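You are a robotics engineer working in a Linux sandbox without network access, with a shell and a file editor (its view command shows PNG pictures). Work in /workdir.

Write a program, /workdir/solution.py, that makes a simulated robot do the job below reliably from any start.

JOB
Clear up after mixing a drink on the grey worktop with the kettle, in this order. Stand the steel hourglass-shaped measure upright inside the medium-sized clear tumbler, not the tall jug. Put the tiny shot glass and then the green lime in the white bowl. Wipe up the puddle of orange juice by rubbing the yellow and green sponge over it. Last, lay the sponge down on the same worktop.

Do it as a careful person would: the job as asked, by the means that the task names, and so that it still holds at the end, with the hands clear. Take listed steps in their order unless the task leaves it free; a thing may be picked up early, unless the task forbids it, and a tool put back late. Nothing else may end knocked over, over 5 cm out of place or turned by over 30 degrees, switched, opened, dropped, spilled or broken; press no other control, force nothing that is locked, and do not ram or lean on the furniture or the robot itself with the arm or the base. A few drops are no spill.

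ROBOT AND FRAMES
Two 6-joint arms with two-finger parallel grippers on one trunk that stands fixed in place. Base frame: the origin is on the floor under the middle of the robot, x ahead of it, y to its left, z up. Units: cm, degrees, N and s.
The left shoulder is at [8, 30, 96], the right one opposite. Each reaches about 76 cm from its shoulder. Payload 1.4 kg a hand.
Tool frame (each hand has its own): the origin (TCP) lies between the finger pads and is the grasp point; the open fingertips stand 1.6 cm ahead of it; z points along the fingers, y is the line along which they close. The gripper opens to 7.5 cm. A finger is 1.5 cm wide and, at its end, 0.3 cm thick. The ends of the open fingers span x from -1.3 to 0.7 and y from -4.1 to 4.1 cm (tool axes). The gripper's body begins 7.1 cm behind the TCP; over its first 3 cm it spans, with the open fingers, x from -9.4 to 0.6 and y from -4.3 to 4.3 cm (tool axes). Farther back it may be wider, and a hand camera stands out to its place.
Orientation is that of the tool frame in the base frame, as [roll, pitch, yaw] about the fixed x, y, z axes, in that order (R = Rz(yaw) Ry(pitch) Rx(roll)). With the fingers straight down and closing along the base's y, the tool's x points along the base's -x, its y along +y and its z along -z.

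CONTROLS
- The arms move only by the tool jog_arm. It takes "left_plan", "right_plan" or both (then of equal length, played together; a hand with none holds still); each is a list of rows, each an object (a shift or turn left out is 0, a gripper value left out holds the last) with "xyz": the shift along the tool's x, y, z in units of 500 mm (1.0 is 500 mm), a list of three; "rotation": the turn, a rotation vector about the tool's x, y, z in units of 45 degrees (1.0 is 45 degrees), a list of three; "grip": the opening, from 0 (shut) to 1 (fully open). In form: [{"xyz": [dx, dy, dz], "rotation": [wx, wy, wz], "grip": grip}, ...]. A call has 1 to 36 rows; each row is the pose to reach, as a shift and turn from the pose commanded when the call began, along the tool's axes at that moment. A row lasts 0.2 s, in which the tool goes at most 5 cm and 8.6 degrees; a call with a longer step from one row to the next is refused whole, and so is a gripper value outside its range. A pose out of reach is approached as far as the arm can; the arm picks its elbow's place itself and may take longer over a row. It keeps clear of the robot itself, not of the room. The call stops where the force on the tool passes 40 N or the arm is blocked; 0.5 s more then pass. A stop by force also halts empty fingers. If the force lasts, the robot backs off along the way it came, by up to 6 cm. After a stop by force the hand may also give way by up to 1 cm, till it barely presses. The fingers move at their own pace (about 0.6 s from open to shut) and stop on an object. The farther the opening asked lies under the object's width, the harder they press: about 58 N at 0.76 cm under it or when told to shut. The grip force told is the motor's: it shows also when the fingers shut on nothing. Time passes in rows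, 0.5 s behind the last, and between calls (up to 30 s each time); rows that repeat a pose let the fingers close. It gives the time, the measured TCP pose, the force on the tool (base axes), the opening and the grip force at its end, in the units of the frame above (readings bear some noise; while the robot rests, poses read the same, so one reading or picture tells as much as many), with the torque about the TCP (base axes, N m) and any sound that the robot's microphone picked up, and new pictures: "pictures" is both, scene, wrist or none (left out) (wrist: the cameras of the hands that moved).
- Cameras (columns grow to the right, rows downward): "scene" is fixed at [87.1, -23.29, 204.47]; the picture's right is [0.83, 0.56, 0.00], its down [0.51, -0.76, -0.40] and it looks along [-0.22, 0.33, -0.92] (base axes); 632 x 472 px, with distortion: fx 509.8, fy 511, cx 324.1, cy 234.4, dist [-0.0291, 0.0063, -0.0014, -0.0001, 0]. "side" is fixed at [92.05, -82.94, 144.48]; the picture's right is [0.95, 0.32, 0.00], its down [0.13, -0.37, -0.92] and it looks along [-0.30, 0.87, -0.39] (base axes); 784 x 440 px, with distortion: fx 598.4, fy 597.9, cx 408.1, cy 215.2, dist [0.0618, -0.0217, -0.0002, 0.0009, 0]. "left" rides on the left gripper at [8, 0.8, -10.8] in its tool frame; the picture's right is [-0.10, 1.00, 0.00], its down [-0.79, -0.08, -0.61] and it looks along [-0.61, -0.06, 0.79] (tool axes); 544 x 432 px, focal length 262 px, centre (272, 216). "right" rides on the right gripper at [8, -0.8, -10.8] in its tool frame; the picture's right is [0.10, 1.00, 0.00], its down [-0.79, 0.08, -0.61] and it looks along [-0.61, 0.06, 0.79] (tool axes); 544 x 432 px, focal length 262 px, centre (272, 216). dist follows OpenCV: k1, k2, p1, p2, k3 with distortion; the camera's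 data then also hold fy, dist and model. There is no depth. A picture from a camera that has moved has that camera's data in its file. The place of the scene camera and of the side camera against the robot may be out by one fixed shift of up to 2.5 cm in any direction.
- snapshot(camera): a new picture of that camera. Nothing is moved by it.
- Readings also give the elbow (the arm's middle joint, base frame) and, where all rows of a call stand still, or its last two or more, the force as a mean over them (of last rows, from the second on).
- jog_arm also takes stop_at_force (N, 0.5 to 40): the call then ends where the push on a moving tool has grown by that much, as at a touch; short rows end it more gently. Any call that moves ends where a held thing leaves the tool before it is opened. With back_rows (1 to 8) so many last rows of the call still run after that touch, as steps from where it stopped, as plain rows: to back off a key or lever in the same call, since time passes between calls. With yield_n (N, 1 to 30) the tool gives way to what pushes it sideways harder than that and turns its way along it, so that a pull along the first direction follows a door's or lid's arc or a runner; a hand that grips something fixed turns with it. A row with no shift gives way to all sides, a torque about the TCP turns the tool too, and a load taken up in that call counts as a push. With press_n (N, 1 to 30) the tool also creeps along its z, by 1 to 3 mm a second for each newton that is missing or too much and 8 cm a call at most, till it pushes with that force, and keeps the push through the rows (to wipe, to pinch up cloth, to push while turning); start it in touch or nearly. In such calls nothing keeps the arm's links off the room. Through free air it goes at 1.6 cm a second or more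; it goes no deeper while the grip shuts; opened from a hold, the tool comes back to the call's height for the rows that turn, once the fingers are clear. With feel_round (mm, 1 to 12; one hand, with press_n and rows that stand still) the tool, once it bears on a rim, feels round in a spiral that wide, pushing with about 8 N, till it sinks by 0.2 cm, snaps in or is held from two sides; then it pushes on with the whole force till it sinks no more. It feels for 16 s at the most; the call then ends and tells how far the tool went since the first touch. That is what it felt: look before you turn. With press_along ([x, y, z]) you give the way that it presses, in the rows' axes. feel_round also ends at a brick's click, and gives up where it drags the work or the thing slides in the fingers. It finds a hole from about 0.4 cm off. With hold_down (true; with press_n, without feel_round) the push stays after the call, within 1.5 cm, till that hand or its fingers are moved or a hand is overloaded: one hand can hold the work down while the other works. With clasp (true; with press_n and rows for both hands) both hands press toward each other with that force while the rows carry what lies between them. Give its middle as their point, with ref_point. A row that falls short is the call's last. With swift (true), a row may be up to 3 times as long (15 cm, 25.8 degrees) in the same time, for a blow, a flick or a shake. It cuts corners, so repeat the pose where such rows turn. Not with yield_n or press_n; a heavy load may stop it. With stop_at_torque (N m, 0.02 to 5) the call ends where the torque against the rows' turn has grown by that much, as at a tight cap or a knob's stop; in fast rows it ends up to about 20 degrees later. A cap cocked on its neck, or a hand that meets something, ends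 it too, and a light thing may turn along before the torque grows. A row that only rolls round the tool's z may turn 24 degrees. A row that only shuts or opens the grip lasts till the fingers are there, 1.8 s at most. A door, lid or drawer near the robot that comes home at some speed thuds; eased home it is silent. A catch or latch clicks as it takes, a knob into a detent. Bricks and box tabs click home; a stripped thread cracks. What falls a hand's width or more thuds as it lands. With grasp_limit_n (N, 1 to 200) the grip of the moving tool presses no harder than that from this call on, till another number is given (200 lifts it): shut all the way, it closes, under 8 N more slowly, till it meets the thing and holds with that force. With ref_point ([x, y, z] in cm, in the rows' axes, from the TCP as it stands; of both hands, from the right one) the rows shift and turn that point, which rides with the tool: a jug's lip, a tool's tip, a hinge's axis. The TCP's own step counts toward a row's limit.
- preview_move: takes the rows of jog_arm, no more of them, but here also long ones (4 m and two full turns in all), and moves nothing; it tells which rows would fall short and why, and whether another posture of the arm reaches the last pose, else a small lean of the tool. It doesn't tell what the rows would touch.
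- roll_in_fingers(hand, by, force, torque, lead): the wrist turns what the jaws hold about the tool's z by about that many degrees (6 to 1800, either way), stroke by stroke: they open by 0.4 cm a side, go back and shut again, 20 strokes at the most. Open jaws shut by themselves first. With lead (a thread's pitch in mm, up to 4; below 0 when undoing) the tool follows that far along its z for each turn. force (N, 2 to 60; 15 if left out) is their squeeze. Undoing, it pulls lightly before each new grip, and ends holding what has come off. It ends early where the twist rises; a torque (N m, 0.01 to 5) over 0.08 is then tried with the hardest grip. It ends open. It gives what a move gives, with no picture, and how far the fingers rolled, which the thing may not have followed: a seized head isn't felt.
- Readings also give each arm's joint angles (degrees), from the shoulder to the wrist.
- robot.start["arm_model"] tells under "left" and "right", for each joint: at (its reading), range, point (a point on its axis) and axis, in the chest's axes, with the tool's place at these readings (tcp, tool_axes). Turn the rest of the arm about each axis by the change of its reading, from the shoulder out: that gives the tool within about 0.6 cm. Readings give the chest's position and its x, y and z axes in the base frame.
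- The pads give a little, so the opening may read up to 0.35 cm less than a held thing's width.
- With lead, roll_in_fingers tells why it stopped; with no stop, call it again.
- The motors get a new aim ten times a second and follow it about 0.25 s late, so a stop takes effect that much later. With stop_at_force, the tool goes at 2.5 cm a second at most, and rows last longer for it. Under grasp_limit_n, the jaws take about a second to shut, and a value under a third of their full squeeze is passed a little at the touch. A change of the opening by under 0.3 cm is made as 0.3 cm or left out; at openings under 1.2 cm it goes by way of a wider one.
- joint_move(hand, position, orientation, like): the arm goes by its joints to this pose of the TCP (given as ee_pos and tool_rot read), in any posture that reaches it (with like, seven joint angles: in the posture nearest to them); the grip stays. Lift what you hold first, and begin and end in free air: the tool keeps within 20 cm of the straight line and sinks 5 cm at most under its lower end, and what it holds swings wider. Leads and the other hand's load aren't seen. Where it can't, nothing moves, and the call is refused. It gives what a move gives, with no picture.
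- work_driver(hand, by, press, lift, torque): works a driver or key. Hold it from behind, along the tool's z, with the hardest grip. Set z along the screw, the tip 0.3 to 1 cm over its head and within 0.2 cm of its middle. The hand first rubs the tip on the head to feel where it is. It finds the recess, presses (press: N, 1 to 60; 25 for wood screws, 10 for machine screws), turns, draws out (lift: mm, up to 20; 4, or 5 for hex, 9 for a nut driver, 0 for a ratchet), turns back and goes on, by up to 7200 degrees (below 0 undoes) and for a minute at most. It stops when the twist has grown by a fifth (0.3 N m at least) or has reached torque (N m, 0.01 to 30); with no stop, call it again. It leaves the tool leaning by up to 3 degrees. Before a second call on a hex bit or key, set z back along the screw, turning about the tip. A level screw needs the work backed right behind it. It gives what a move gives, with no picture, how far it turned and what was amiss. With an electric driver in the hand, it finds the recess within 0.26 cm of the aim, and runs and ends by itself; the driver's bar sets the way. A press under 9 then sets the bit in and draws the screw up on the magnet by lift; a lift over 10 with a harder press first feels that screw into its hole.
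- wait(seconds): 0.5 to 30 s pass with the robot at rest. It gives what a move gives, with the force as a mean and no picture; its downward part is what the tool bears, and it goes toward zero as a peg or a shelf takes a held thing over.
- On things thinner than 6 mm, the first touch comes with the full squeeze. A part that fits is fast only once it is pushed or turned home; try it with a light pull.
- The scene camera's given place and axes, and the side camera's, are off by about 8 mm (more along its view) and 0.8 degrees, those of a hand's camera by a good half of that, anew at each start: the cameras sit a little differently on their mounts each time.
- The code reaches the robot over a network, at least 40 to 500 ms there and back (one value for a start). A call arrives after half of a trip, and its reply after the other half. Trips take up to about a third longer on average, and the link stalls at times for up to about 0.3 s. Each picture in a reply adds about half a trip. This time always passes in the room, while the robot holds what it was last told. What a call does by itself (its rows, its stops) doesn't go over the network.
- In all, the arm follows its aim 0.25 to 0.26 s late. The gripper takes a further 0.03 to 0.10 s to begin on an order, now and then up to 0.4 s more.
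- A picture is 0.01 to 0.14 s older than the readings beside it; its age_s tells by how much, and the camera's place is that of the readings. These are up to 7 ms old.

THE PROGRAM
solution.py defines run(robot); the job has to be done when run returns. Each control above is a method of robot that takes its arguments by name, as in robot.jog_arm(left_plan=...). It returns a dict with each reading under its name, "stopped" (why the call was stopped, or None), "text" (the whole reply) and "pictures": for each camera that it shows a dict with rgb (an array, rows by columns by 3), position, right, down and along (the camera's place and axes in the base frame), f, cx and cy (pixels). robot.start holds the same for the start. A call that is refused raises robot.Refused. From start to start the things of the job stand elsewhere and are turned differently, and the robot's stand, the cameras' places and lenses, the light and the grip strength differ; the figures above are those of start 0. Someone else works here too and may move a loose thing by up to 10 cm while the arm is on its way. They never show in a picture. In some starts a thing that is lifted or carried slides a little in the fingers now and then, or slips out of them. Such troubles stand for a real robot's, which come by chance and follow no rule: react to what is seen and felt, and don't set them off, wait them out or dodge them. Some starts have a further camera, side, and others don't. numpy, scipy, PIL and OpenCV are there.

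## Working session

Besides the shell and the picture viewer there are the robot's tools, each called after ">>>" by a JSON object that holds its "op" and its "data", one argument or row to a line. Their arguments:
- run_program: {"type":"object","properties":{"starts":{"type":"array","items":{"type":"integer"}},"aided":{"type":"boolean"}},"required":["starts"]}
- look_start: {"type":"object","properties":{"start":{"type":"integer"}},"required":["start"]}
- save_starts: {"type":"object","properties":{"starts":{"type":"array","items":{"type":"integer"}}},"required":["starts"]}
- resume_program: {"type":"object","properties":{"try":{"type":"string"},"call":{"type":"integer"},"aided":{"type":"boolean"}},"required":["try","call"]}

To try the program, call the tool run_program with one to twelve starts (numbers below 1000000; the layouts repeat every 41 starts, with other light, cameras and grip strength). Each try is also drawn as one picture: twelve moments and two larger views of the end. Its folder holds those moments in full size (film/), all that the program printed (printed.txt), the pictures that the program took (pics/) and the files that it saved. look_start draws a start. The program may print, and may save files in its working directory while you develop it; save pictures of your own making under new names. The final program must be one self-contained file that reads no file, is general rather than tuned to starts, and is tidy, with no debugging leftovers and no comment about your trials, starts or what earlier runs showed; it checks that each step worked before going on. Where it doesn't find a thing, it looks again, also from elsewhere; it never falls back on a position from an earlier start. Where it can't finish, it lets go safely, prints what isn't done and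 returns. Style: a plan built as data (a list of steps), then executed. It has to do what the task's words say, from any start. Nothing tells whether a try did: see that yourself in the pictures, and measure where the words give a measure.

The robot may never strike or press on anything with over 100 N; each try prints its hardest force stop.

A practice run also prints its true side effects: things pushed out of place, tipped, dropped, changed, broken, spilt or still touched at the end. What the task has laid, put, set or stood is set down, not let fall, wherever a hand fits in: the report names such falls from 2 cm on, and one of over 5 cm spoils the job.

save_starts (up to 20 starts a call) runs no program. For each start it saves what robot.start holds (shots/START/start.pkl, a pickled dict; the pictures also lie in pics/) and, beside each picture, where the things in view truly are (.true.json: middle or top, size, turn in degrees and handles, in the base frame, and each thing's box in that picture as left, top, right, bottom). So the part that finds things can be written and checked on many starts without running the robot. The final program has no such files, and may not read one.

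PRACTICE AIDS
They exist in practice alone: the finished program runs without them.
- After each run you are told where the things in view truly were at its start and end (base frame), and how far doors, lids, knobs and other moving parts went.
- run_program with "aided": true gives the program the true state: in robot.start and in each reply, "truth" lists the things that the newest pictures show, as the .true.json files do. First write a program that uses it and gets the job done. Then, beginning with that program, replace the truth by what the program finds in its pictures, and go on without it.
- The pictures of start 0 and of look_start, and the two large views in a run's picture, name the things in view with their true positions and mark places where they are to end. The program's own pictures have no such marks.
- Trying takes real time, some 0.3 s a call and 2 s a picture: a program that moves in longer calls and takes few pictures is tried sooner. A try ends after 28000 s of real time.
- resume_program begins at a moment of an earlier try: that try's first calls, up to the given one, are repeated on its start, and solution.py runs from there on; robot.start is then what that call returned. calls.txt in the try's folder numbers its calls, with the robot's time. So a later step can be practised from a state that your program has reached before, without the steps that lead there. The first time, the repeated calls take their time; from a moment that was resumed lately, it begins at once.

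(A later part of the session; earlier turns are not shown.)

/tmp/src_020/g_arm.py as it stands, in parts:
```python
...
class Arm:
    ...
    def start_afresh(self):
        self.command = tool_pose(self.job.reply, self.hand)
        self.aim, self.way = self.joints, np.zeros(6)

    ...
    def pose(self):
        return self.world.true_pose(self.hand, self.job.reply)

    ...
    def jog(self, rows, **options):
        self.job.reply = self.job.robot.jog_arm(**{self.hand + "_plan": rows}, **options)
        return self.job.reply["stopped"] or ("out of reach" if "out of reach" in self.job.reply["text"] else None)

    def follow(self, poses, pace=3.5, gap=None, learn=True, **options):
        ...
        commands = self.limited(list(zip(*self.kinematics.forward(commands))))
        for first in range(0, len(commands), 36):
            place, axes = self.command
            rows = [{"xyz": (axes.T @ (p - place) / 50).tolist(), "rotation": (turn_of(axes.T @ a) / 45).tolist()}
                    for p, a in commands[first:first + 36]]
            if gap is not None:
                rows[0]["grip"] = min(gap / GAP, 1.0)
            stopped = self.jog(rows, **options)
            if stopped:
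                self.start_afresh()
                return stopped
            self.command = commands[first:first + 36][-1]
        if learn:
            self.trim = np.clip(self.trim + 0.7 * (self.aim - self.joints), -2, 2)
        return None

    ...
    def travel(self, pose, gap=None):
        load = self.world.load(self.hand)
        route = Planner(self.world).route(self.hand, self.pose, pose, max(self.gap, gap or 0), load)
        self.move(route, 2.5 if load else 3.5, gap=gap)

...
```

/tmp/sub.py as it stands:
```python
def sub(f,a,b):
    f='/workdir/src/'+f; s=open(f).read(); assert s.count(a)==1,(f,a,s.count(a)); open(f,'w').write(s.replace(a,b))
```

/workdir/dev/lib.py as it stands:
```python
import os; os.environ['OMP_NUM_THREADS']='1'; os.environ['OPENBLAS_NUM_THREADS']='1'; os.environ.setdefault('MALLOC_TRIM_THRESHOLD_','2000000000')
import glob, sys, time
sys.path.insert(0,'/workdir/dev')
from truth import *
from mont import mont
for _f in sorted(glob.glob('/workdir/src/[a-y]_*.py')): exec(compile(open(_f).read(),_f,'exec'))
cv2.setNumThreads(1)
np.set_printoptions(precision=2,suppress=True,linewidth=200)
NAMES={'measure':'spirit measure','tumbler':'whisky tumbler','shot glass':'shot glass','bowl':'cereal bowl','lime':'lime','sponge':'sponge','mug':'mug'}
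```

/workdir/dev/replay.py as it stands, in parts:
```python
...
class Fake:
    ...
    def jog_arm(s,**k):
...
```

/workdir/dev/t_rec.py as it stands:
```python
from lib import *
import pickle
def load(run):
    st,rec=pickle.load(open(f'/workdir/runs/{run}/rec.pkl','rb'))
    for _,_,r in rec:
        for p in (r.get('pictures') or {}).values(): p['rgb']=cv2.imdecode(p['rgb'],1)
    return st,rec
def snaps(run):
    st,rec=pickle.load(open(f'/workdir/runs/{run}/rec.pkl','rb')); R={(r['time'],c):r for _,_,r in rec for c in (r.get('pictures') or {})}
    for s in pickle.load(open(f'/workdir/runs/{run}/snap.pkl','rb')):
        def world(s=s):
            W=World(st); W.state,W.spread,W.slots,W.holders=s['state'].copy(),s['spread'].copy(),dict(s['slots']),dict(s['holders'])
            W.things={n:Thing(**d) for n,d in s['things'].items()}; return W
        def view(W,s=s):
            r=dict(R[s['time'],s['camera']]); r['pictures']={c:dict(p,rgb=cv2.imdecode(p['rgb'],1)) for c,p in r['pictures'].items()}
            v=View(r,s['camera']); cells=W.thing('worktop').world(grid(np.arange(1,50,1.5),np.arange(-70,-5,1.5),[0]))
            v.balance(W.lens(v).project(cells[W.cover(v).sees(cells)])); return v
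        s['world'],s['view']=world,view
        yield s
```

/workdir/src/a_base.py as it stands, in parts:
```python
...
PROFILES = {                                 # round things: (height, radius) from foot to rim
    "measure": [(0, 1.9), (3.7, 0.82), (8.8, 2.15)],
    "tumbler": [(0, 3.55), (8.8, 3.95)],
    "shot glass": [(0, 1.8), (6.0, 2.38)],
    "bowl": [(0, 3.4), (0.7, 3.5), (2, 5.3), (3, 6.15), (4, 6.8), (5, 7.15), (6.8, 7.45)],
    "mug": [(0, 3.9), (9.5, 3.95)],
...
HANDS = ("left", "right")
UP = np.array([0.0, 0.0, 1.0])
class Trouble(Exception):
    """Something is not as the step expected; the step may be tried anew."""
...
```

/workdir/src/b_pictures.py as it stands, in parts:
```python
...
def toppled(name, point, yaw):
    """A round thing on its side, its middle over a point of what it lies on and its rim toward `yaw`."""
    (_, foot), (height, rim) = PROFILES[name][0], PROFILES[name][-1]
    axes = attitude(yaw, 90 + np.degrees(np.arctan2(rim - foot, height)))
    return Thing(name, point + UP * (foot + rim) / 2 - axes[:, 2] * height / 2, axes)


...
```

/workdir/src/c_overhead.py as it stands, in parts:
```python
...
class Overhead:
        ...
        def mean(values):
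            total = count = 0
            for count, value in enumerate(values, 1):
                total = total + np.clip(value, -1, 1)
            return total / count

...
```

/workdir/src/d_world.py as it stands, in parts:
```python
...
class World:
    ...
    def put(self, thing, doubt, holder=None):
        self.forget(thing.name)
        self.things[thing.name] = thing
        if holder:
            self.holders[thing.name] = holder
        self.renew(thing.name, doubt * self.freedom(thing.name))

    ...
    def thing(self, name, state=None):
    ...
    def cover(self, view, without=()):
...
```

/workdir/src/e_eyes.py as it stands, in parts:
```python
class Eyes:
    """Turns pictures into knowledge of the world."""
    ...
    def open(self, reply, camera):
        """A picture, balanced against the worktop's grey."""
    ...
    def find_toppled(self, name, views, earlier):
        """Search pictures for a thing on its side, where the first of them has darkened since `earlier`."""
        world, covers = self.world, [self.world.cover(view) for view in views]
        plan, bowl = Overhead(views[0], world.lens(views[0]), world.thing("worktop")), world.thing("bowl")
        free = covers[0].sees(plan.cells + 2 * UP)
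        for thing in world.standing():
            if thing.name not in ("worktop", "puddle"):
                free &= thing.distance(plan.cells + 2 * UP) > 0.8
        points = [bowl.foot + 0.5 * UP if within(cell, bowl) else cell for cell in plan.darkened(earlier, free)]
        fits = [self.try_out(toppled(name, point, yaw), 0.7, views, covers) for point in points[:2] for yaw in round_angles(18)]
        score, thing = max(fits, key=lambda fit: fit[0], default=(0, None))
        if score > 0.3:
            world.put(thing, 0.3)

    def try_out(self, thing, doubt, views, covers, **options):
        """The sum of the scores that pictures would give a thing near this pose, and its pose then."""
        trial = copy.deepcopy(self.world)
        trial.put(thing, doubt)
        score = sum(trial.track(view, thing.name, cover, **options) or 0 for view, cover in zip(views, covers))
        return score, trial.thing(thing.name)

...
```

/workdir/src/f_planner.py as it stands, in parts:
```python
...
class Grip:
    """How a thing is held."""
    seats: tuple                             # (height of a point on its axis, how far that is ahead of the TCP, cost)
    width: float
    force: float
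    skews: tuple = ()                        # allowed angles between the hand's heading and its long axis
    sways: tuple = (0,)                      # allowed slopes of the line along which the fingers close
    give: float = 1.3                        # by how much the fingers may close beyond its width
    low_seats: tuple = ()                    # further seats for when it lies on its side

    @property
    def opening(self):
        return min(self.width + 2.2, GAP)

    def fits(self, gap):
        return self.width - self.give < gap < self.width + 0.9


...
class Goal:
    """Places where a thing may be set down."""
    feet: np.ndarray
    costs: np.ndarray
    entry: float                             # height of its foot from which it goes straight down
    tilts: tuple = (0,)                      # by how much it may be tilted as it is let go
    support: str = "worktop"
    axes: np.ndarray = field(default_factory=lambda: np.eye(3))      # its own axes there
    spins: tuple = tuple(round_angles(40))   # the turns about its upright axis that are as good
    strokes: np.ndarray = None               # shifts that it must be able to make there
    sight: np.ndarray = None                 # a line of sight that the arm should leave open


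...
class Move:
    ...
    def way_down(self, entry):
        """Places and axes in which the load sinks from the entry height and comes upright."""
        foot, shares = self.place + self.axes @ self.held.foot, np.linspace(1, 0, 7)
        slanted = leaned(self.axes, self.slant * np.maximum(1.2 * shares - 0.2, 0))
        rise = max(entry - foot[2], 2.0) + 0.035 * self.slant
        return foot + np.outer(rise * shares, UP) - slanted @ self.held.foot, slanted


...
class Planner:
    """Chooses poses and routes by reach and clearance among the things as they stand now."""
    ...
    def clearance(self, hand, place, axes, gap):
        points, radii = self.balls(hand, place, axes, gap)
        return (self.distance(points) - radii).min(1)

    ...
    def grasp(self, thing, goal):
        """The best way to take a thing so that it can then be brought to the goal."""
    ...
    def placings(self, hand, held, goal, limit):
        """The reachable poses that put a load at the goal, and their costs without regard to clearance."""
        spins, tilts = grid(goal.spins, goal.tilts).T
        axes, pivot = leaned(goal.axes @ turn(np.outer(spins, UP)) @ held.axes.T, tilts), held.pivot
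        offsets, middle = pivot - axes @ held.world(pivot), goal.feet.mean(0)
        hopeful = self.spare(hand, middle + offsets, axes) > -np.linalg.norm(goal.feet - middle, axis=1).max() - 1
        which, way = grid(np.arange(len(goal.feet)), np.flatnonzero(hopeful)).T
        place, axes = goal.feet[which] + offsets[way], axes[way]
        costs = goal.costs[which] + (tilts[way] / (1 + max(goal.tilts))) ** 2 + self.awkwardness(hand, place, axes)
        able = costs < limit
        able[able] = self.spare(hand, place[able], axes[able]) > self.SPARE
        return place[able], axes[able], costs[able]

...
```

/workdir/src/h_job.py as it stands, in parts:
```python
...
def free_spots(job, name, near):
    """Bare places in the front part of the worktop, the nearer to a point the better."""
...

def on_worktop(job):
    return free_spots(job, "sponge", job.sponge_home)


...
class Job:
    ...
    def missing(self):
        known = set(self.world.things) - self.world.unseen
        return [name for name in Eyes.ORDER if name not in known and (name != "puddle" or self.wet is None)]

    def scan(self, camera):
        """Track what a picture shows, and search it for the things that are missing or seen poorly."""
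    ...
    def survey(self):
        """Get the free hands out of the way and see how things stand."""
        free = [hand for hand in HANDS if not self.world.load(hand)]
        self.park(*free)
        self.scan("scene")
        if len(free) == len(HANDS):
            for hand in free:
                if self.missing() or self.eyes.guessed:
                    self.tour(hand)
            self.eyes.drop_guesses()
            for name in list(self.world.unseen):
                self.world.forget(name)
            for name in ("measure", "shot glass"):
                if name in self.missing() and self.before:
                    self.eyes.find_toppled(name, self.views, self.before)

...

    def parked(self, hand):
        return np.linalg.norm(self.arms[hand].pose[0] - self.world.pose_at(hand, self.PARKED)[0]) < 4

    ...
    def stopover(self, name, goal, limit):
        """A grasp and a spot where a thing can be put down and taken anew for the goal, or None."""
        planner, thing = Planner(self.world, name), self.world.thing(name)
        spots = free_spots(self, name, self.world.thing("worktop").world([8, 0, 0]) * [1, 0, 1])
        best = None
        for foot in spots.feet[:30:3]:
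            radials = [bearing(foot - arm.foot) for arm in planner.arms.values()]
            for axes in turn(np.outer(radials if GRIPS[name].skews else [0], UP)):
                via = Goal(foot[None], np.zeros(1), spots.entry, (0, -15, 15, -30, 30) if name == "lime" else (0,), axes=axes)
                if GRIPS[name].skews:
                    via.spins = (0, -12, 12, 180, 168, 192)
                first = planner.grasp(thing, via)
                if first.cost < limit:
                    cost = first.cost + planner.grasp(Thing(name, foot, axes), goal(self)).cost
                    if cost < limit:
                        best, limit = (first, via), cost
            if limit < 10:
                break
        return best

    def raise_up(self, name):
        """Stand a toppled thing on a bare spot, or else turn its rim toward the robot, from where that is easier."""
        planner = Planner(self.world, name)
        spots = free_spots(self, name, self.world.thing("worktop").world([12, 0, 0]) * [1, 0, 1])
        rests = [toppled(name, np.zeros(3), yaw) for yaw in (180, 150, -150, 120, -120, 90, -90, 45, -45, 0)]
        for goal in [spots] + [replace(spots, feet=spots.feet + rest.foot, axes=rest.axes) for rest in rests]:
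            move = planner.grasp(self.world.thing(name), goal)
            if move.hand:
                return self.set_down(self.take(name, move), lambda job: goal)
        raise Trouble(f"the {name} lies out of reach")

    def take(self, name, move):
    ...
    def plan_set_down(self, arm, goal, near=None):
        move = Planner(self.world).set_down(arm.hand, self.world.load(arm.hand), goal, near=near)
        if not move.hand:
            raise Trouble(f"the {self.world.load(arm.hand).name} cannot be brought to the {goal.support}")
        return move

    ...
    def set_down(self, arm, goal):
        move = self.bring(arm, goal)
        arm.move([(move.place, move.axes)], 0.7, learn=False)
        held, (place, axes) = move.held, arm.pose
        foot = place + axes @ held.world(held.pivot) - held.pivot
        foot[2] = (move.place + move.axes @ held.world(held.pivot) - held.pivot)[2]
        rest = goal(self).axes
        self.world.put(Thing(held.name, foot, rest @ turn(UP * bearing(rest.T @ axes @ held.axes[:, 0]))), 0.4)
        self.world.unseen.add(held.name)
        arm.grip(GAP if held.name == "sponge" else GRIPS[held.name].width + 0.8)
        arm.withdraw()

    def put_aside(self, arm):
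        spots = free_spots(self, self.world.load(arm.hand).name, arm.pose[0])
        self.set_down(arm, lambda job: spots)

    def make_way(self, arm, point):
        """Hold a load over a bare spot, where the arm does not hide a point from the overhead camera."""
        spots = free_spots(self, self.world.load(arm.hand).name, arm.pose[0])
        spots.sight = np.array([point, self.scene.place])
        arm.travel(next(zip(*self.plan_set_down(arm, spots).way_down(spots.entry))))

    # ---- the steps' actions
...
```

View /workdir/runs/024_start53/film.png

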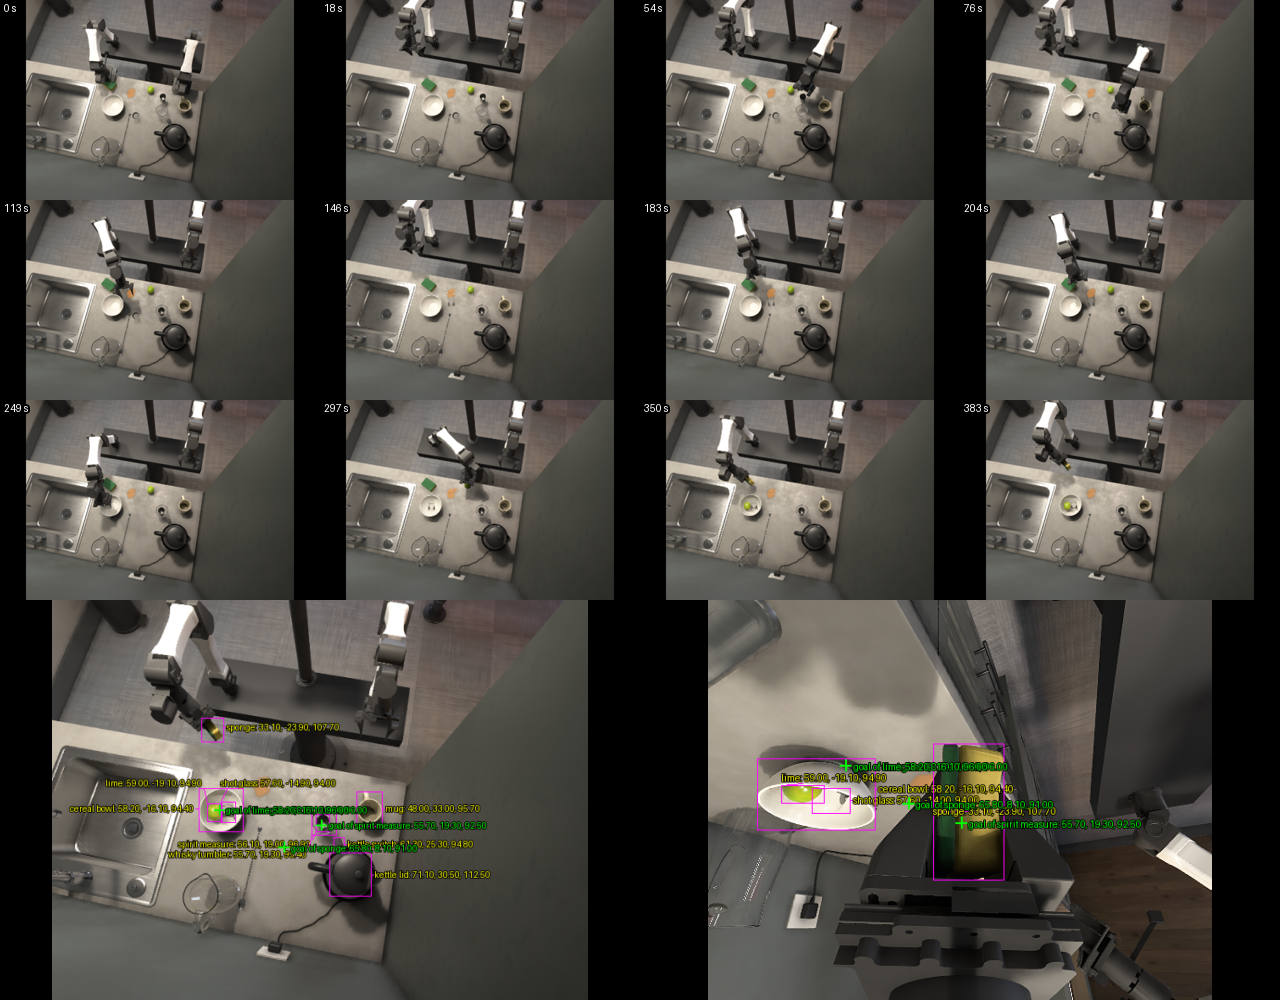

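```bash
cd /workdir; for r in 128 14 27 30; do echo "--- $r"; awk '/DROP/{f=1} /take lime/{f=0} f' runs/024_start$r/log.txt | grep -v "^ *[0-9]* t.*gap [0-9.]* $" | grep -v "FIND.*-> *J\|tour\|FIND.*-> *$" | sed 's/pud[0-9-]* //; s/wor[0-9-]* //; s/lim[0-9-]* //; s/spo[0-9-]* //; s/J\[[^]]*\]//' | cut -c1-150; done
```

```text
--- 128
== DROP shot glass -28
 54 grip  {'grip': 1.0} gaps 4.99 7.49 0.0 0.0 
!! TROUBLE dropped for practice
== recover 
 55 grip  {} gaps 4.99 7.49 0.1 0.1 
== survey
  #20 scene bow56 mea86 tum83 
  #21 scene FIND ['shot glass'] -> sho[53.2 1.1 91.0] 
  #22 left bow79 tum49 sho-15  
  #23 left bow80 mea-1 tum54 sho-14  
  #24 right bow77 mea-13 tum29 sho-11  
  #25 right bow75 mea-10 tum36 sho-17  
  #26 scene TOPPLED shot glass [52.5 0.2 93.1] yaw 15  sho>[49.6 -0.6 92.8]
== raise_up shot glass
== take shot glass 
  #27 scene bow57 mea86 tum83 
  #28 left bow82 sho58  
  #29 left bow79 sho57  
 77 grip 35 {'grip': 0.0} gaps 4.68 7.49 32.7 0.0 
  #30 left sho60 bow79   P[0.0 -0.1 0.0 0.3 0.4 0.7] held [5.2 0.0 -0.7][-55.5 0.0 14.3]
== set_down  
  #31 scene bow58 mea86 tum81 
  #32 left sho-19 bow23   held [5.2 0.0 -0.7][-55.5 0.0 14.3]
  #33 left sho-19 bow20   held [5.2 0.0 -0.7][-55.5 0.0 14.3]
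 89 grip  {'grip': 0.72} gaps 5.38 7.49 0.0 0.0 
== survey
  #34 scene bow56 mea85 tum83 sho73  sho>[52.7 -6.5 91.0]
== take shot glass 
  #35 scene bow57 mea85 tum83 sho61 
  #36 right bow71 mea10 tum53 sho39  
  #37 right bow89 mea12 tum-3 sho57  
 99 grip 35 {'grip': 0.0} gaps 5.38 4.49 0.1 32.8 
  #38 right sho66 bow57   held [3.8 0.0 2.3][-48.6 -0.1 -30.3]
== set_down  
102 t240 r to [69.5 -5.3 104.4] L69 err [-42.7 -2.4 15.1] mm [-1.5 2.5 4.5] F [0.9 1.3 0.9] gap 0.0 stopped in row 9 (right hand): the held thing left
!! TROUBLE the right arm was stopped: stopped in row 9 (right hand): the held thing left the tool; the commanded pose is now the measured one
== recover 
103 grip  {} gaps 5.38 0.0 0.1 33.0 
== survey
  #39 scene bow58 mea86 tum83 
  #41 left bow82 mea8 tum33  
  #43 left bow77 mea47 tum49   mea>[75.6 18.3 92.5]
  #44 left FIND ['shot glass'] -> sho[48.8 -1.1 91.0]  
  #45 right bow78 mea2 tum35 sho26  
  #46 right bow74 mea0 tum35 sho15  
  #47 scene TOPPLED shot glass [53.8 -3.7 93.1] yaw 174  sho>[56.7 -4.0 92.8]
== raise_up shot glass
== take shot glass 
  #48 scene bow61 mea54 tum83 sho3 
  #49 left bow76 mea37 tum52 sho48  
  #50 left bow76 mea43 tum58 sho17  
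124 grip 35 {'grip': 0.0} gaps 4.29 7.49 33.9 0.0 
  #51 left sho61 mea41 tum47   held [-3.5 0.0 3.9][37.3 -0.3 -43.5]
== set_down  
  #52 scene bow57 mea52 tum83 
  #53 left sho75 mea53   held [-3.0 -0.0 3.5][39.6 -0.3 -41.5]
  #54 left sho65   held [-3.1 -0.0 3.4][40.5 -0.3 -40.6]
137 grip  {'grip': 0.72} gaps 5.42 7.49 0.0 0.0 
== survey
  #55 scene bow56 mea86 tum84 sho78  mea>[77.1 18.5 92.5] sho>[52.2 17.5 91.0]
== take shot glass 
  #56 scene bow57 mea86 tum82 sho44 
  #57 right mea23 tum52 sho58  
  #58 right mea10 tum58 sho65  
147 grip 35 {'grip': 0.0} gaps 5.42 4.6 0.0 32.6 
  #59 right sho52 mea20 tum55   held [3.9 -0.0 1.8][-51.3 -0.0 -25.6]
== set_down  
  #60 scene bow54 mea86 tum83 
  #61 right sho50 bow71 mea55 tum63   P[-0.1 0.1 0.0 0.0 0.2 0.6] held [3.9 -0.0 1.9][-51.3 -0.0 -25.6]
  #62 right sho50 bow74 mea59 tum66   held [3.9 -0.0 1.9][-51.0 -0.0 -26.0]
161 grip  {'grip': 0.72} gaps 5.42 5.42 0.0 0.0 
== survey
  #63 scene bow56 mea86 tum83 sho76  sho>[70.5 -4.4 91.9]
== stopover lime  
--- 14
== DROP shot glass -28
 52 grip  {'grip': 1.0} gaps 7.49 7.5 0.2 0.1 
!! TROUBLE dropped for practice
== recover 
 53 grip  {} gaps 7.49 7.5 0.0 0.0 
== survey
  #20 scene bow81 mea87 tum91 
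  #22 left bow84 mea37 tum71  
  #24 left bow82 mea26 tum81  
  #26 right bow76 mea4 tum44  
  #28 right bow77 mea-10 tum57  
  #30 scene TOPPLED shot glass [43.5 21.7 93.1] yaw 132  sho>[45.5 19.5 92.8]
== raise_up shot glass
== take shot glass 
  #31 scene bow81 mea87 tum91 sho62 
  #32 left bow81 mea21 tum78 sho37  
  #33 left bow59 mea23 tum80 sho50  
 74 grip 35 {'grip': 0.0} gaps 4.28 7.5 33.6 0.0 
  #34 left sho71 mea33 tum67   held [-2.6 -0.0 2.7][40.3 0.1 -40.8]
== set_down  
  #35 scene bow66 mea87 tum91 
  #36 left sho63 mea24 tum88   P[-0.0 -0.0 -0.1 -0.5 0.1 0.3] held [-2.6 -0.0 2.5][40.5 0.1 -40.6]
  #37 left sho59 mea25 tum89   P[0.0 0.1 -0.0 -0.5 -0.0 0.4] held [-2.5 -0.1 2.5][40.8 0.1 -40.3]
 86 grip  {'grip': 0.72} gaps 5.38 7.5 0.0 0.1 
== survey
  #38 scene bow81 mea87 tum91 sho83  sho>[54.6 14.4 91.0]
== take shot glass 
  #39 scene bow81 mea79 tum88 sho70 
  #40 left bow85 mea42 tum67 sho60  
  #41 left bow68 mea48 tum41 sho62   P[-0.0 0.1 0.0 0.1 0.2 -0.6]
 96 grip 35 {'grip': 0.0} gaps 4.52 7.5 32.7 0.1 
  #42 left sho63 bow85 mea44 tum63   held [3.1 0.0 2.9][-40.8 -0.2 -40.2]
== set_down  
  #43 scene bow83 mea86 tum91 
  #44 left sho68 bow75   P[-0.2 0.1 -0.0 0.5 0.2 0.1] held [3.1 0.0 2.9][-40.3 -0.2 -40.7]
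  #45 left sho63 bow78   held [3.1 0.0 2.9][-40.2 -0.2 -40.9]
108 grip  {'grip': 0.72} gaps 5.42 7.5 0.0 0.0 
== survey
  #46 scene bow81 mea87 tum91 sho84  sho>[55.9 -3.1 91.9]
--- 27
== DROP shot glass 28
 59 grip  {'grip': 1.0} gaps 5.08 7.49 0.0 0.0 
!! TROUBLE dropped for practice
== recover 
 60 grip  {} gaps 5.08 7.49 0.0 0.1 
== survey
  #24 scene bow85 mea80 tum90 
  #26 left bow86 mea17 tum45  
  #28 left bow80 mea60 tum69   mea>[60.6 8.7 92.5]
  #30 right bow69 mea-21 tum58  
  #32 right bow77 mea23 tum73  
  #34 scene TOPPLED shot glass [46.9 13.0 93.1] yaw 66  sho>[45.6 10.3 92.8]
== raise_up shot glass
== take shot glass 
  #35 scene bow85 mea65 tum90 sho25 
  #36 left mea40 tum79 sho68  
  #37 left mea56 tum82 sho69  
 84 grip 35 {'grip': 0.0} gaps 4.44 7.49 30.9 0.0 
  #38 left sho52 mea42 tum84   held [2.9 0.0 2.4][-46.0 -0.2 -34.1]
== set_down  
  #39 scene bow85 mea58 tum90 
  #40 left sho62 bow89 mea15 tum52   held [2.9 0.0 2.4][-46.5 -0.2 -33.5]
  #41 left sho64 bow83 mea42 tum51   held [2.9 0.0 2.4][-46.2 -0.2 -33.8]
 96 grip  {'grip': 0.72} gaps 5.42 7.49 0.0 0.1 
== survey
  #42 scene bow85 mea80 tum90 sho70  mea>[61.7 8.7 92.5] sho>[50.1 5.0 91.0]
== take shot glass 
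  #43 scene bow84 mea73 tum90 
  #44 right bow86 mea10 tum56 sho57  
  #45 right mea6 tum37 sho58  
106 grip 35 {'grip': 0.0} gaps 5.42 4.41 0.1 34.5 
  #46 right sho64 tum52   held [3.0 0.0 3.3][-35.6 -0.0 -44.9]
== set_down  
  #47 scene bow90 mea79 tum90 
  #48 right sho59 bow71 mea14 tum73   held [3.0 0.0 3.4][-36.0 -0.0 -44.6]
  #49 right sho59 bow72 mea17 tum72   held [3.0 -0.0 3.4][-36.2 -0.0 -44.5]
118 grip  {'grip': 0.72} gaps 5.42 5.39 0.1 0.1 
== survey
  #50 scene bow85 mea80 tum90 sho55  sho>[56.6 -13.4 91.9]
--- 30
== DROP shot glass -28
 73 grip  {'grip': 1.0} gaps 7.48 7.46 0.0 0.0 
!! TROUBLE dropped for practice
== recover 
 74 grip  {} gaps 7.48 7.47 0.0 0.0 
== survey
  #34 scene bow46 mea85 tum91 
  #35 scene FIND ['bowl', 'shot glass'] -> sho[51.1 0.4 91.0] 
  #36 left bow83 mea10 tum60 sho34  
  #37 left bow75 mea22 tum70 sho43  
== take shot glass 
  #38 scene bow47 mea85 tum91 sho14 
  #39 right bow83 mea-0 tum59 sho64  
  #40 right bow82 mea23 tum43 sho59  
 90 grip 35 {'grip': 0.0} gaps 7.48 4.51 0.0 31.4 
  #41 right sho62 bow83 tum84   held [2.5 0.0 3.3][-34.8 0.0 -45.5]
== set_down  
  #42 scene bow70 mea84 tum91 
  #43 right sho54 bow74 mea7 tum63   held [2.6 0.0 3.3][-35.7 0.0 -44.8]
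  #44 right sho48 bow78 mea13 tum70   held [2.6 0.0 3.2][-35.9 0.0 -44.7]
103 grip  {'grip': 0.72} gaps 7.48 5.41 0.1 0.2 
== survey
  #45 scene bow44 mea85 tum91 sho78  sho>[63.3 -15.7 91.9]
```

```bash
cd /workdir/dev; cat t_ly2.py; cat t_top2.py; cat > t_ly3.py <<'E'
from t_rec import *
import types
for spec in sys.argv[1:]:
    run,n=spec.split(':'); n=int(n); name='shot glass'
    s=[s for s in snaps(run) if s['n']>=n][0] if 'n' in next(snaps(run)) else None
    W=s['world'](); job=types.SimpleNamespace(world=W,spill=W.thing('puddle').foot)
    print(run,W.thing(name).middle,W.thing(name).axes[:,2])
    planner=Planner(W,name); spots=free_spots(job,name,W.thing("worktop").world([12,0,0])*[1,0,1])
    rests=[toppled(name,np.zeros(3),yaw) for yaw in (180,150,-150,120,-120,90,-90,45,-45,0)]
    for goal in [spots]+[replace(spots,feet=spots.feet+r.foot,axes=r.axes) for r in rests][:3]:
        t=time.time(); m=planner.grasp(W.thing(name),goal)
        if m.hand:
            d=planner.set_down(m.hand,m.held,goal)
            print('  goal',goal.axes[:,2],'cost %.1f'%m.cost,m.hand,'held',m.held.foot,m.held.axes[:,2],'down %.1f'%d.cost,d.place,'clear %.2f'%planner.clearance(m.hand,d.place[None],d.axes[None],5.4)[0],'t %.1f'%(time.time()-t))
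        else: print('  goal',goal.axes[:,2],'none')
E
python3 - <<'E'
import pickle
s=pickle.load(open('/workdir/runs/024_start49/snap.pkl','rb')); print(s[0].keys(), len(s))
E
```

```text
from t_plan import *
s=[s for s in snaps('020_start128') if s['n']==29][0]; W=s['world']()
W.put(toppled('shot glass',np.array([70.1,10.7,TOP]),25),0.2)
J=Job.__new__(Job); J.world=W; J.sponge_home=W.thing('sponge').foot; J.spill=W.thing("puddle").foot; J.lime_costs=None
P=Planner(W,'shot glass'); G=P.grasps(W.thing('shot glass')); print(len(G))
for m,k in G[:5]: print(round(m.cost,1),k,lean(m.axes).round(),P.spare(m.hand,m.place,m.axes).round(1),P.clearance(m.hand,m.place[None],m.axes[None],6.8))
name='shot glass'
class Stop(Exception): pass
def take(name,move): J.mv=move; return None
def sd(arm,goal):
    g=goal(J); d=Planner(W,name).set_down(J.mv.hand,J.mv.held,g); T=Thing(name,d.place+d.axes@J.mv.held.foot,d.axes@J.mv.held.axes); W.put(T,0.2)
    print(J.mv.hand,round(J.mv.cost,1),lean(J.mv.axes).round(),lean(d.axes).round(),T.middle,T.axes[:,2])
J.take,J.set_down=take,sd
while W.thing(name).lying:
    t0=time.time(); J.raise_up(name); print(time.time()-t0)
from t_rec import *
rows=[]
for run,n0,ns,name in [a.split(':') for a in sys.argv[1:]]:
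    ns=[int(x) for x in ns.split(',')]
    S={s['n']:s for s in snaps(run) if s['n'] in [int(n0)]+ns}; W=S[ns[-1]]['world'](); W.forget(name); V=[S[n]['view'](W) for n in ns]
    E=Eyes(W); early=S[int(n0)]['view'](S[int(n0)]['world']())
    _t=E.try_out; L=[]
    def t(*a,**k): r=_t(*a,**k); L.append((r[0],a[0].world(UP*a[0].height/2))); return r
    E.try_out=t; t0=time.time(); E.find_toppled(name,V,early)
    for k in range(0,len(L),18): print(L[k][1].round(1),[int(x[0]*100) for x in L[k:k+18]])
    print(time.time()-t0)
    if name not in W.things: continue
    T=W.thing(name); m=T.world(UP*T.height/2); print(m, bearing(T.axes[:,2])); ims=[]
    for v2 in V:
        W2=copy.deepcopy(W); sc=W2.track(v2,name,W2.cover(v2)); T2=W2.thing(name); print(v2.camera,sc,T2.world(UP*T.height/2),bearing(T2.axes[:,2]))
        lens=W2.lens(v2); c=lens.project(m).astype(int); R=40
        im=np.ascontiguousarray(v2.reply['pictures'][v2.camera]['rgb'][...,::-1]); k=300/(2*R); im=cv2.warpAffine(im,np.array([[k,0,-(c[0]-R)*k],[0,k,-(c[1]-R)*k]]),(300,300),flags=cv2.INTER_CUBIC)
        for e in T2.outline(lens.place):
            for p in (lens.project(e[1])-c+R)*k: cv2.circle(im,tuple(int(x) for x in p),1,(0,0,255),-1)
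        ims.append(im)
    rows.append(np.hstack(ims+[ims[0]*0]*(5-len(ims))))
cv2.imwrite('../v/m.png',np.vstack(rows))
dict_keys(['n', 'time', 'camera', 'watched', 'state', 'spread', 'slots', 'things', 'holders', 'scores']) 34
```

```bash
cd /workdir/dev; export MALLOC_TRIM_THRESHOLD_=2000000000 MALLOC_MMAP_THRESHOLD_=2000000000; python3 t_ly3.py 024_start49:39 024_start128:27 024_start128:48 024_start14:31 024_start27:35
```

```text
024_start49 [53.28  2.69 93.09] [0.94 0.33 0.1 ]
  goal [0. 0. 1.] cost 15.4 left held [5.88 0.   0.99] [-1.    0.    0.09] down 4.6 [48.99  5.42 96.77] clear 1.70 t 1.5
  goal [-1.   0.   0.1] none
  goal [-0.86  0.5   0.1 ] cost 15.0 right held [ 5.11 -0.   -1.45] [-0.87  0.    0.5 ] down 5.9 [45.28 14.53 94.34] clear 0.41 t 1.4
  goal [-0.86 -0.5   0.1 ] cost 14.7 left held [5.88 0.   0.99] [-1.    0.    0.09] down 3.9 [48.   -1.72 94.77] clear 1.37 t 1.3
024_start128 [52.48  0.21 93.09] [0.96 0.26 0.1 ]
  goal [0. 0. 1.] cost 15.6 left held [ 5.51 -0.   -0.78] [-0.97  0.    0.26] down 7.7 [51.63 -6.63 96.52] clear 1.64 t 1.5
  goal [-1.   0.   0.1] none
  goal [-0.86  0.5   0.1 ] cost 18.1 right held [ 5.35 -0.   -0.99] [-0.91  0.    0.42] down 9.2 [49.85 17.41 94.26] clear 0.10 t 1.6
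  goal [-0.86 -0.5   0.1 ] cost 14.9 left held [ 5.81 -0.    0.48] [-0.98  0.    0.17] down 5.1 [49.66 -7.34 94.53] clear 0.53 t 1.5
024_start128 [53.75 -3.66 93.09] [-0.99  0.1   0.1 ]
  goal [0. 0. 1.] cost 4.4 left held [-2.25  0.    2.98] [ 0.64 -0.   -0.77] down 3.5 [52.21 17.63 94.73] clear 2.20 t 1.1
  goal [-1.   0.   0.1] cost 3.2 left held [-2.47 -0.    2.77] [ 0.71 -0.   -0.71] down 2.2 [51.56 17.44 93.37] clear 0.89 t 1.1
  goal [-0.86  0.5   0.1 ] cost 3.1 left held [-2.25  0.    2.98] [ 0.64 -0.   -0.77] down 2.2 [54.67 -6.2  93.35] clear 0.93 t 1.0
  goal [-0.86 -0.5   0.1 ] cost 3.1 right held [-2.47 -0.    2.77] [ 0.71 -0.   -0.71] down 2.1 [54.69 -6.9  93.37] clear 0.89 t 1.0
024_start14 [43.47 21.72 93.09] [-0.66  0.74  0.1 ]
  goal [0. 0. 1.] cost 4.6 left held [-2.25  0.    2.98] [ 0.64 -0.   -0.77] down 3.4 [54.28 13.95 94.73] clear 2.01 t 1.3
  goal [-1.   0.   0.1] cost 3.0 left held [-2.87 -0.    2.31] [ 0.82 -0.   -0.57] down 2.1 [53.77 14.08 93.4 ] clear 0.85 t 1.2
  goal [-0.86  0.5   0.1 ] cost 3.0 left held [-2.87 -0.    2.31] [ 0.82 -0.   -0.57] down 2.0 [53.85 14.41 93.4 ] clear 0.85 t 1.2
  goal [-0.86 -0.5   0.1 ] cost 3.4 left held [-2.87 -0.    2.31] [ 0.82 -0.   -0.57] down 2.5 [53.85 13.76 93.4 ] clear 0.85 t 1.2
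024_start27 [46.88 13.05 93.09] [0.41 0.91 0.1 ]
  goal [0. 0. 1.] cost 5.6 left held [2.87 0.   2.31] [-0.82 -0.   -0.57] down 2.1 [50.22  4.79 94.67] clear 0.88 t 1.5
  goal [-1.   0.   0.1] cost 5.2 left held [-3.45  0.    0.91] [ 0.98  0.   -0.17] down 2.8 [43.78 19.63 93.44] clear 0.88 t 1.5
  goal [-0.86  0.5   0.1 ] cost 5.2 left held [-3.45  0.    0.91] [ 0.98  0.   -0.17] down 2.8 [43.85 19.89 93.44] clear 0.88 t 1.5
  goal [-0.86 -0.5   0.1 ] cost 5.4 left held [-3.45  0.    0.91] [ 0.98  0.   -0.17] down 3.0 [43.85 19.37 93.44] clear 0.88 t 1.5
```

```bash
cd /tmp; cp -r /workdir/src /tmp/src_024; cat > ed1.py <<'E'
from sub import sub
sub('g_arm.py','''        self.job.reply = self.job.robot.jog_arm(**{self.hand + "_plan": rows}, **options)
        return self.job.reply["stopped"] or ("out of reach" if "out of reach" in self.job.reply["text"] else None)
''','''        """Play these rows. Returns why the arm stopped short, or None."""
        reply = self.job.reply = self.job.robot.jog_arm(**{self.hand + "_plan": rows}, **options)
        stopped = reply["stopped"] or ("out of reach" if "out of reach" in reply["text"] else None)
        if stopped:
            self.start_afresh()
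        return stopped
''')
sub('g_arm.py','''            if stopped:
                self.start_afresh()
                return stopped
            self.command''','''            if stopped:
                return stopped
            self.command''')
sub('f_planner.py','''    support: str = "worktop"
''','''    support: str = "worktop"
    drop: float = 0.0                        # how far above these places it is let go
''')
sub('f_planner.py','''offsets, middle = pivot - axes @ held.world(pivot), goal.feet.mean(0)''','''offsets, middle = pivot + UP * goal.drop - axes @ held.world(pivot), goal.feet.mean(0)''')
sub('h_job.py','''def on_worktop(job):''','''def resting_places(job, name, near):
    """Goals on the bare worktop, the best first: upright, then with more leeway, then on its side."""
    spots = free_spots(job, name, near)
    goals = [spots] + [replace(spots, drop=drop, tilts=(0, -tilt, tilt)) for drop, tilt in ((0.3, 5), (0.8, 10), (1.5, 10))]
    for yaw in (180, 150, -150, 120, -120, 90, -90, 45, -45, 0) * (name in PROFILES):
        rest = toppled(name, np.zeros(3), yaw)
        goals.append(replace(spots, feet=spots.feet + rest.foot, axes=rest.axes, tilts=(0, -10, 10)))
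    return goals


def on_worktop(job):''')
sub('h_job.py','''        spots = free_spots(self, name, self.world.thing("worktop").world([8, 0, 0]) * [1, 0, 1])
        best = None''','''        spots, best = free_spots(self, name, self.front), None''')
sub('h_job.py','''        planner = Planner(self.world, name)
        spots = free_spots(self, name, self.world.thing("worktop").world([12, 0, 0]) * [1, 0, 1])
        rests = [toppled(name, np.zeros(3), yaw) for yaw in (180, 150, -150, 120, -120, 90, -90, 45, -45, 0)]
        for goal in [spots] + [replace(spots, feet=spots.feet + rest.foot, axes=rest.axes) for rest in rests]:
            move = planner.grasp(self.world.thing(name), goal)
            if move.hand:
                return self.set_down(self.take(name, move), lambda job: goal)
        raise Trouble(f"the {name} lies out of reach")
''','''        for goal in resting_places(self, name, self.front):
            move = Planner(self.world, name).grasp(self.world.thing(name), goal)
            if move.hand:
                return self.put_aside(self.take(name, move))
        raise Trouble(f"the {name} lies out of reach")
''')
sub('h_job.py','''    def parked(self, hand):''','''    @property
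    def front(self):
        """A place on the worktop that both hands reach well."""
        return self.world.thing("worktop").world([8, 0, 0]) * [1, 0, 1]

    def parked(self, hand):''')
sub('h_job.py','''        foot[2] = (move.place + move.axes @ held.world(held.pivot) - held.pivot)[2]
''','''        foot[2] = (move.place + move.axes @ held.world(held.pivot) - held.pivot)[2] - goal(self).drop
''')
sub('h_job.py','''    def put_aside(self, arm):
        spots = free_spots(self, self.world.load(arm.hand).name, arm.pose[0])
        self.set_down(arm, lambda job: spots)

    def make_way(self, arm, point):
        """Hold a load over a bare spot, where the arm does not hide a point from the overhead camera."""
        spots = free_spots(self, self.world.load(arm.hand).name, arm.pose[0])
        spots.sight = np.array([point, self.scene.place])
        arm.travel(next(zip(*self.plan_set_down(arm, spots).way_down(spots.entry))))
''','''    def resting_place(self, arm, near, sight=None):
        """The best goal on the bare worktop that a load can be brought to, and the move for it."""
        load = self.world.load(arm.hand)
        for goal in resting_places(self, load.name, near):
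            move = Planner(self.world).set_down(arm.hand, load, replace(goal, sight=sight))
            if move.hand:
                return goal, move
        raise Trouble(f"there is no place for the {load.name}")

    def put_aside(self, arm):
        goal = self.resting_place(arm, self.front)[0]
        self.set_down(arm, lambda job: goal)

    def make_way(self, arm, point):
        """Hold a load over a bare spot, where the arm does not hide a point from the overhead camera."""
        goal, move = self.resting_place(arm, arm.pose[0], np.array([point, self.scene.place]))
        arm.travel(next(zip(*move.way_down(goal.entry))))
''')
sub('h_job.py','''        self.scan("scene")
        if len(free) == len(HANDS):
''','''        self.scan("scene")
        if len(free) == len(HANDS):
            unsure = self.eyes.guessed | set(self.missing())
''')
sub('h_job.py','''                if name in self.missing() and self.before:
''','''                if name in unsure and self.before:
''')
sub('e_eyes.py','''        """Search pictures for a thing on its side, where the first of them has darkened since `earlier`."""
        world, covers = self.world, [self.world.cover(view) for view in views]
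''','''        """Search pictures for a thing on its side, where the first of them has darkened since `earlier`.

        If it is thought to stand somewhere, it has to show better on its side than there.
        """
        world, covers = self.world, [self.world.cover(view, (name,)) for view in views]
        upright = self.try_out(world.thing(name), 0.3, views, covers)[0] if name in world.things else 0
        if upright > 0.4 * len(views):
            return
''')
sub('e_eyes.py','''            if thing.name not in ("worktop", "puddle"):
                free &=''','''            if thing.name not in ("worktop", "puddle", name):
                free &=''')
sub('e_eyes.py','''        if score > 0.3:
            world.put(thing, 0.3)''','''        if score > max(upright, 0.3):
            world.put(thing, 0.3)''')
E
python3 ed1.py; cd /workdir/dev; cat > t_top3.py <<'E'
from t_rec import *
for run,n0,ns,name in [a.split(':') for a in sys.argv[1:]]:
    ns=[int(x) for x in ns.split(',')]
    S={s['n']:s for s in snaps(run)}; last=min(n for n in S if n>ns[-1]); W=S[last]['world'](); V=[S[n]['view'](W) for n in ns]
    E=Eyes(W); early=S[int(n0)]['view'](S[int(n0)]['world']())
    _t=E.try_out; L=[]
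    def t(*a,**k): r=_t(*a,**k); L.append(r[0]); return r
    E.try_out=t; t0=time.time(); E.find_toppled(name,V,early)
    T=W.thing(name); print(run,'upright %.2f of %d'%(L[0],len(V)),'best lying %.2f'%max(L[1:],default=0),T.middle,T.axes[:,2],'%.0fs'%(time.time()-t0))
E
export MALLOC_TRIM_THRESHOLD_=2000000000 MALLOC_MMAP_THRESHOLD_=2000000000; grep -n "scene" ../runs/024_start30/log.txt | cut -c1-120 | head -20; python3 - <<'E'
import pickle
for r in ('024_start53','024_start30'): print([(s['n'],s['camera'][0]) for s in pickle.load(open(f'/workdir/runs/{r}/snap.pkl','rb'))][10:36])
E
```

```text
7:  #1 scene wor74  wor>[39.3 45.6 91.0]
8:  #2 scene FIND ['puddle', 'lime', 'sponge', 'bowl', 'kettle', 'mug', 'tumbler', 'shot glass', 'measure'] -> pud[48.2 
22:  #7 scene pud73 wor72 lim74 spo74 bow49 mea85 tum91 sho78 
23:  #8 scene FIND ['bowl'] ->  
26:  #9 scene pud73 lim74 spo74 bow48 wor72 mea87 tum91 sho78 
36:  #13 scene pud74 lim74 spo74 bow48 wor73 tum91 sho76 
50:  #16 scene pud73 wor73 lim74 spo74 bow48 mea86 tum91 sho76  mea>[69.2 4.9 92.5]
51:  #17 scene FIND ['bowl'] ->  
54:  #18 scene pud75 spo73 bow47 wor72 mea86 tum89 sho-4 
57:  #20 scene pud73 lim74 spo74 bow47 wor75 mea85 tum90 sho-4 
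66:  #22 scene pud73 wor73 lim74 spo74 bow46 mea85 tum90 sho-3 
67:  #23 scene FIND ['shot glass', 'bowl', 'shot glass'] -> sho[61.8 8.4 91.0]  sho>[61.8 8.4 91.0]
78:  #28 scene pud75 spo74 bow47 wor74 mea84 tum89 sho30 
81:  #30 scene pud76 lim71 spo74 bow47 wor73 mea86 tum90 sho74 
100:  #34 scene pud73 wor73 lim74 spo74 bow46 mea85 tum91 
101:  #35 scene FIND ['bowl', 'shot glass'] -> sho[51.1 0.4 91.0] 
110:  #38 scene pud75 spo74 bow47 wor74 mea85 tum91 sho14 
120:  #42 scene pud74 lim74 bow70 wor72 mea84 tum91 
133:  #45 scene pud73 wor73 lim74 spo74 bow44 mea85 tum91 sho78  sho>[63.3 -15.7 91.9]
134:  #46 scene FIND ['bowl'] ->  
[(12, 's'), (13, 'l'), (14, 'l'), (15, 's'), (16, 's'), (17, 'r'), (18, 's'), (19, 'r'), (20, 'r'), (21, 'r'), (22, 's'), (24, 'l'), (25, 'l'), (26, 'r'), (27, 'r'), (28, 's'), (29, 'r'), (30, 's'), (31, 'r'), (32, 's'), (33, 's'), (34, 'r'), (35, 's'), (36, 'r'), (37, 's'), (38, 's')]
[(13, 's'), (14, 'l'), (15, 'l'), (16, 's'), (18, 's'), (19, 'r'), (20, 's'), (21, 'r'), (22, 's'), (24, 'l'), (26, 'l'), (28, 's'), (29, 'r'), (30, 's'), (31, 'r'), (32, 'r'), (33, 'r'), (34, 's'), (36, 'l'), (37, 'l'), (38, 's'), (39, 'r'), (40, 'r'), (41, 'r'), (42, 's'), (43, 'r')]
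```

```bash
cd /workdir/dev; export MALLOC_TRIM_THRESHOLD_=2000000000 MALLOC_MMAP_THRESHOLD_=2000000000; python3 t_top3.py "024_start53:15:22,24,25,26,27:shot glass" "024_start30:16:22,24,26:shot glass" "024_start30:16:34,36,37:shot glass"; sed -n '66,80p' ../runs/024_start30/log.txt | cut -c1-150
```

```text
024_start53 upright 1.05 of 5 best lying 1.51 [ 60.45 -10.13  93.09] [-0.52  0.85  0.1 ] 8s
024_start30 upright 1.62 of 3 best lying 0.00 [61.78  8.51 94.  ] [0. 0. 1.] 0s
024_start30 upright 1.67 of 3 best lying 0.00 [51.12  0.57 94.  ] [0. 0. 1.] 0s
  #22 scene pud73 wor73 lim74 spo74 bow46 mea85 tum90 sho-3 
  #23 scene FIND ['shot glass', 'bowl', 'shot glass'] -> sho[61.8 8.4 91.0]  sho>[61.8 8.4 91.0]
== tour left
 54 t138 l to [31.0 16.7 110.5] L32 err [0.8 0.8 -2.1] mm [0.7 0.6 0.3] F [-0.1 1.8 -2.3] gap 7.48 
  #24 left pud76 lim74 spo66 bow85 mea28 tum48 sho44  J[-3.2 0.9 -0.0 -0.2 0.0 -0.2]
  #25 left FIND ['shot glass'] ->   J[-3.2 0.9 -0.0 -0.2 0.0 -0.2]
 56 t143 l to [37.2 6.3 111.9] L41 err [0.1 0.2 -1.1] mm [-0.1 -0.1 -0.3] F [-2.0 2.5 -2.5] gap 7.48 
  #26 left pud75 wor82 lim73 spo69 bow75 mea21 tum54 sho44  J[-3.3 0.9 -0.0 -0.2 0.1 -0.2]
  #27 left FIND ['shot glass'] ->   J[-3.3 0.9 -0.0 -0.2 0.1 -0.2]
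 58 t148 l to [27.2 30.1 112.3] L52 err [-1.8 0.0 3.0] mm [-0.1 -0.6 -0.1] F [0.9 -1.0 3.0] gap 7.48 
== take shot glass 
 59 t153 r to [59.7 7.0 101.0] L60 err [1.4 -0.5 -0.7] mm [0.3 0.1 -0.1] F [-3.2 -2.5 0.0] gap 6.8 
  #28 scene pud75 spo74 bow47 wor74 mea84 tum89 sho30 
  #29 right mea47 tum9 sho-9  J[2.8 -0.3 0.8 -0.2 0.2 -0.1]
 62 t158 r to [45.3 -3.2 101.1] L60 err [-0.5 -1.1 -3.9] mm [-0.3 0.4 -0.2] F [4.0 3.2 0.7] gap 6.8 
```

```bash
cd /workdir/dev; export MALLOC_TRIM_THRESHOLD_=2000000000 MALLOC_MMAP_THRESHOLD_=2000000000; python3 t_top2.py "024_start53:15:22,24,25,26,27:shot glass"; python3 - <<'E'
import cv2,numpy as np
m=cv2.imread('../v/m.png'); ims=[cv2.imread(f'../runs/024_start53/ov/{n}.jpg') for n in ('015_scene','022_scene','025_left','027_right')]
ims=[cv2.resize(i[130:400,120:420] if k<2 else i,(375,330)) for k,i in enumerate(ims)]
cv2.imwrite('../v/m.png',np.vstack([m,np.hstack(ims)]))
E
```

```text
[ 67.  -13.7  93.1] [86, 60, 108, 25, 21, 5, 14, 45, 90, 85, 56, 75, 71, 24, 28, 27, -60, -45]
[62.3 -9.5 93.1] [99, 92, 90, 75, 60, 42, 136, 124, 156, 94, 176, 116, 51, 80, 84, 97, 70, 77]
7.371580362319946
[59.83 -9.13 93.09] -159.9658049763655
scene -0.055889226496219635 [59.83 -9.13 93.09] -159.9658049763655
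left 0.39379027485847473 [59.35 -8.56 93.09] -165.50642559421073
left 0.4280029237270355 [59.44 -9.08 93.09] -161.18160599052692
right None [59.83 -9.13 93.09] -159.9658049763655
right 0.5414028167724609 [59.44 -9.21 93.09] -160.72395907136956
```

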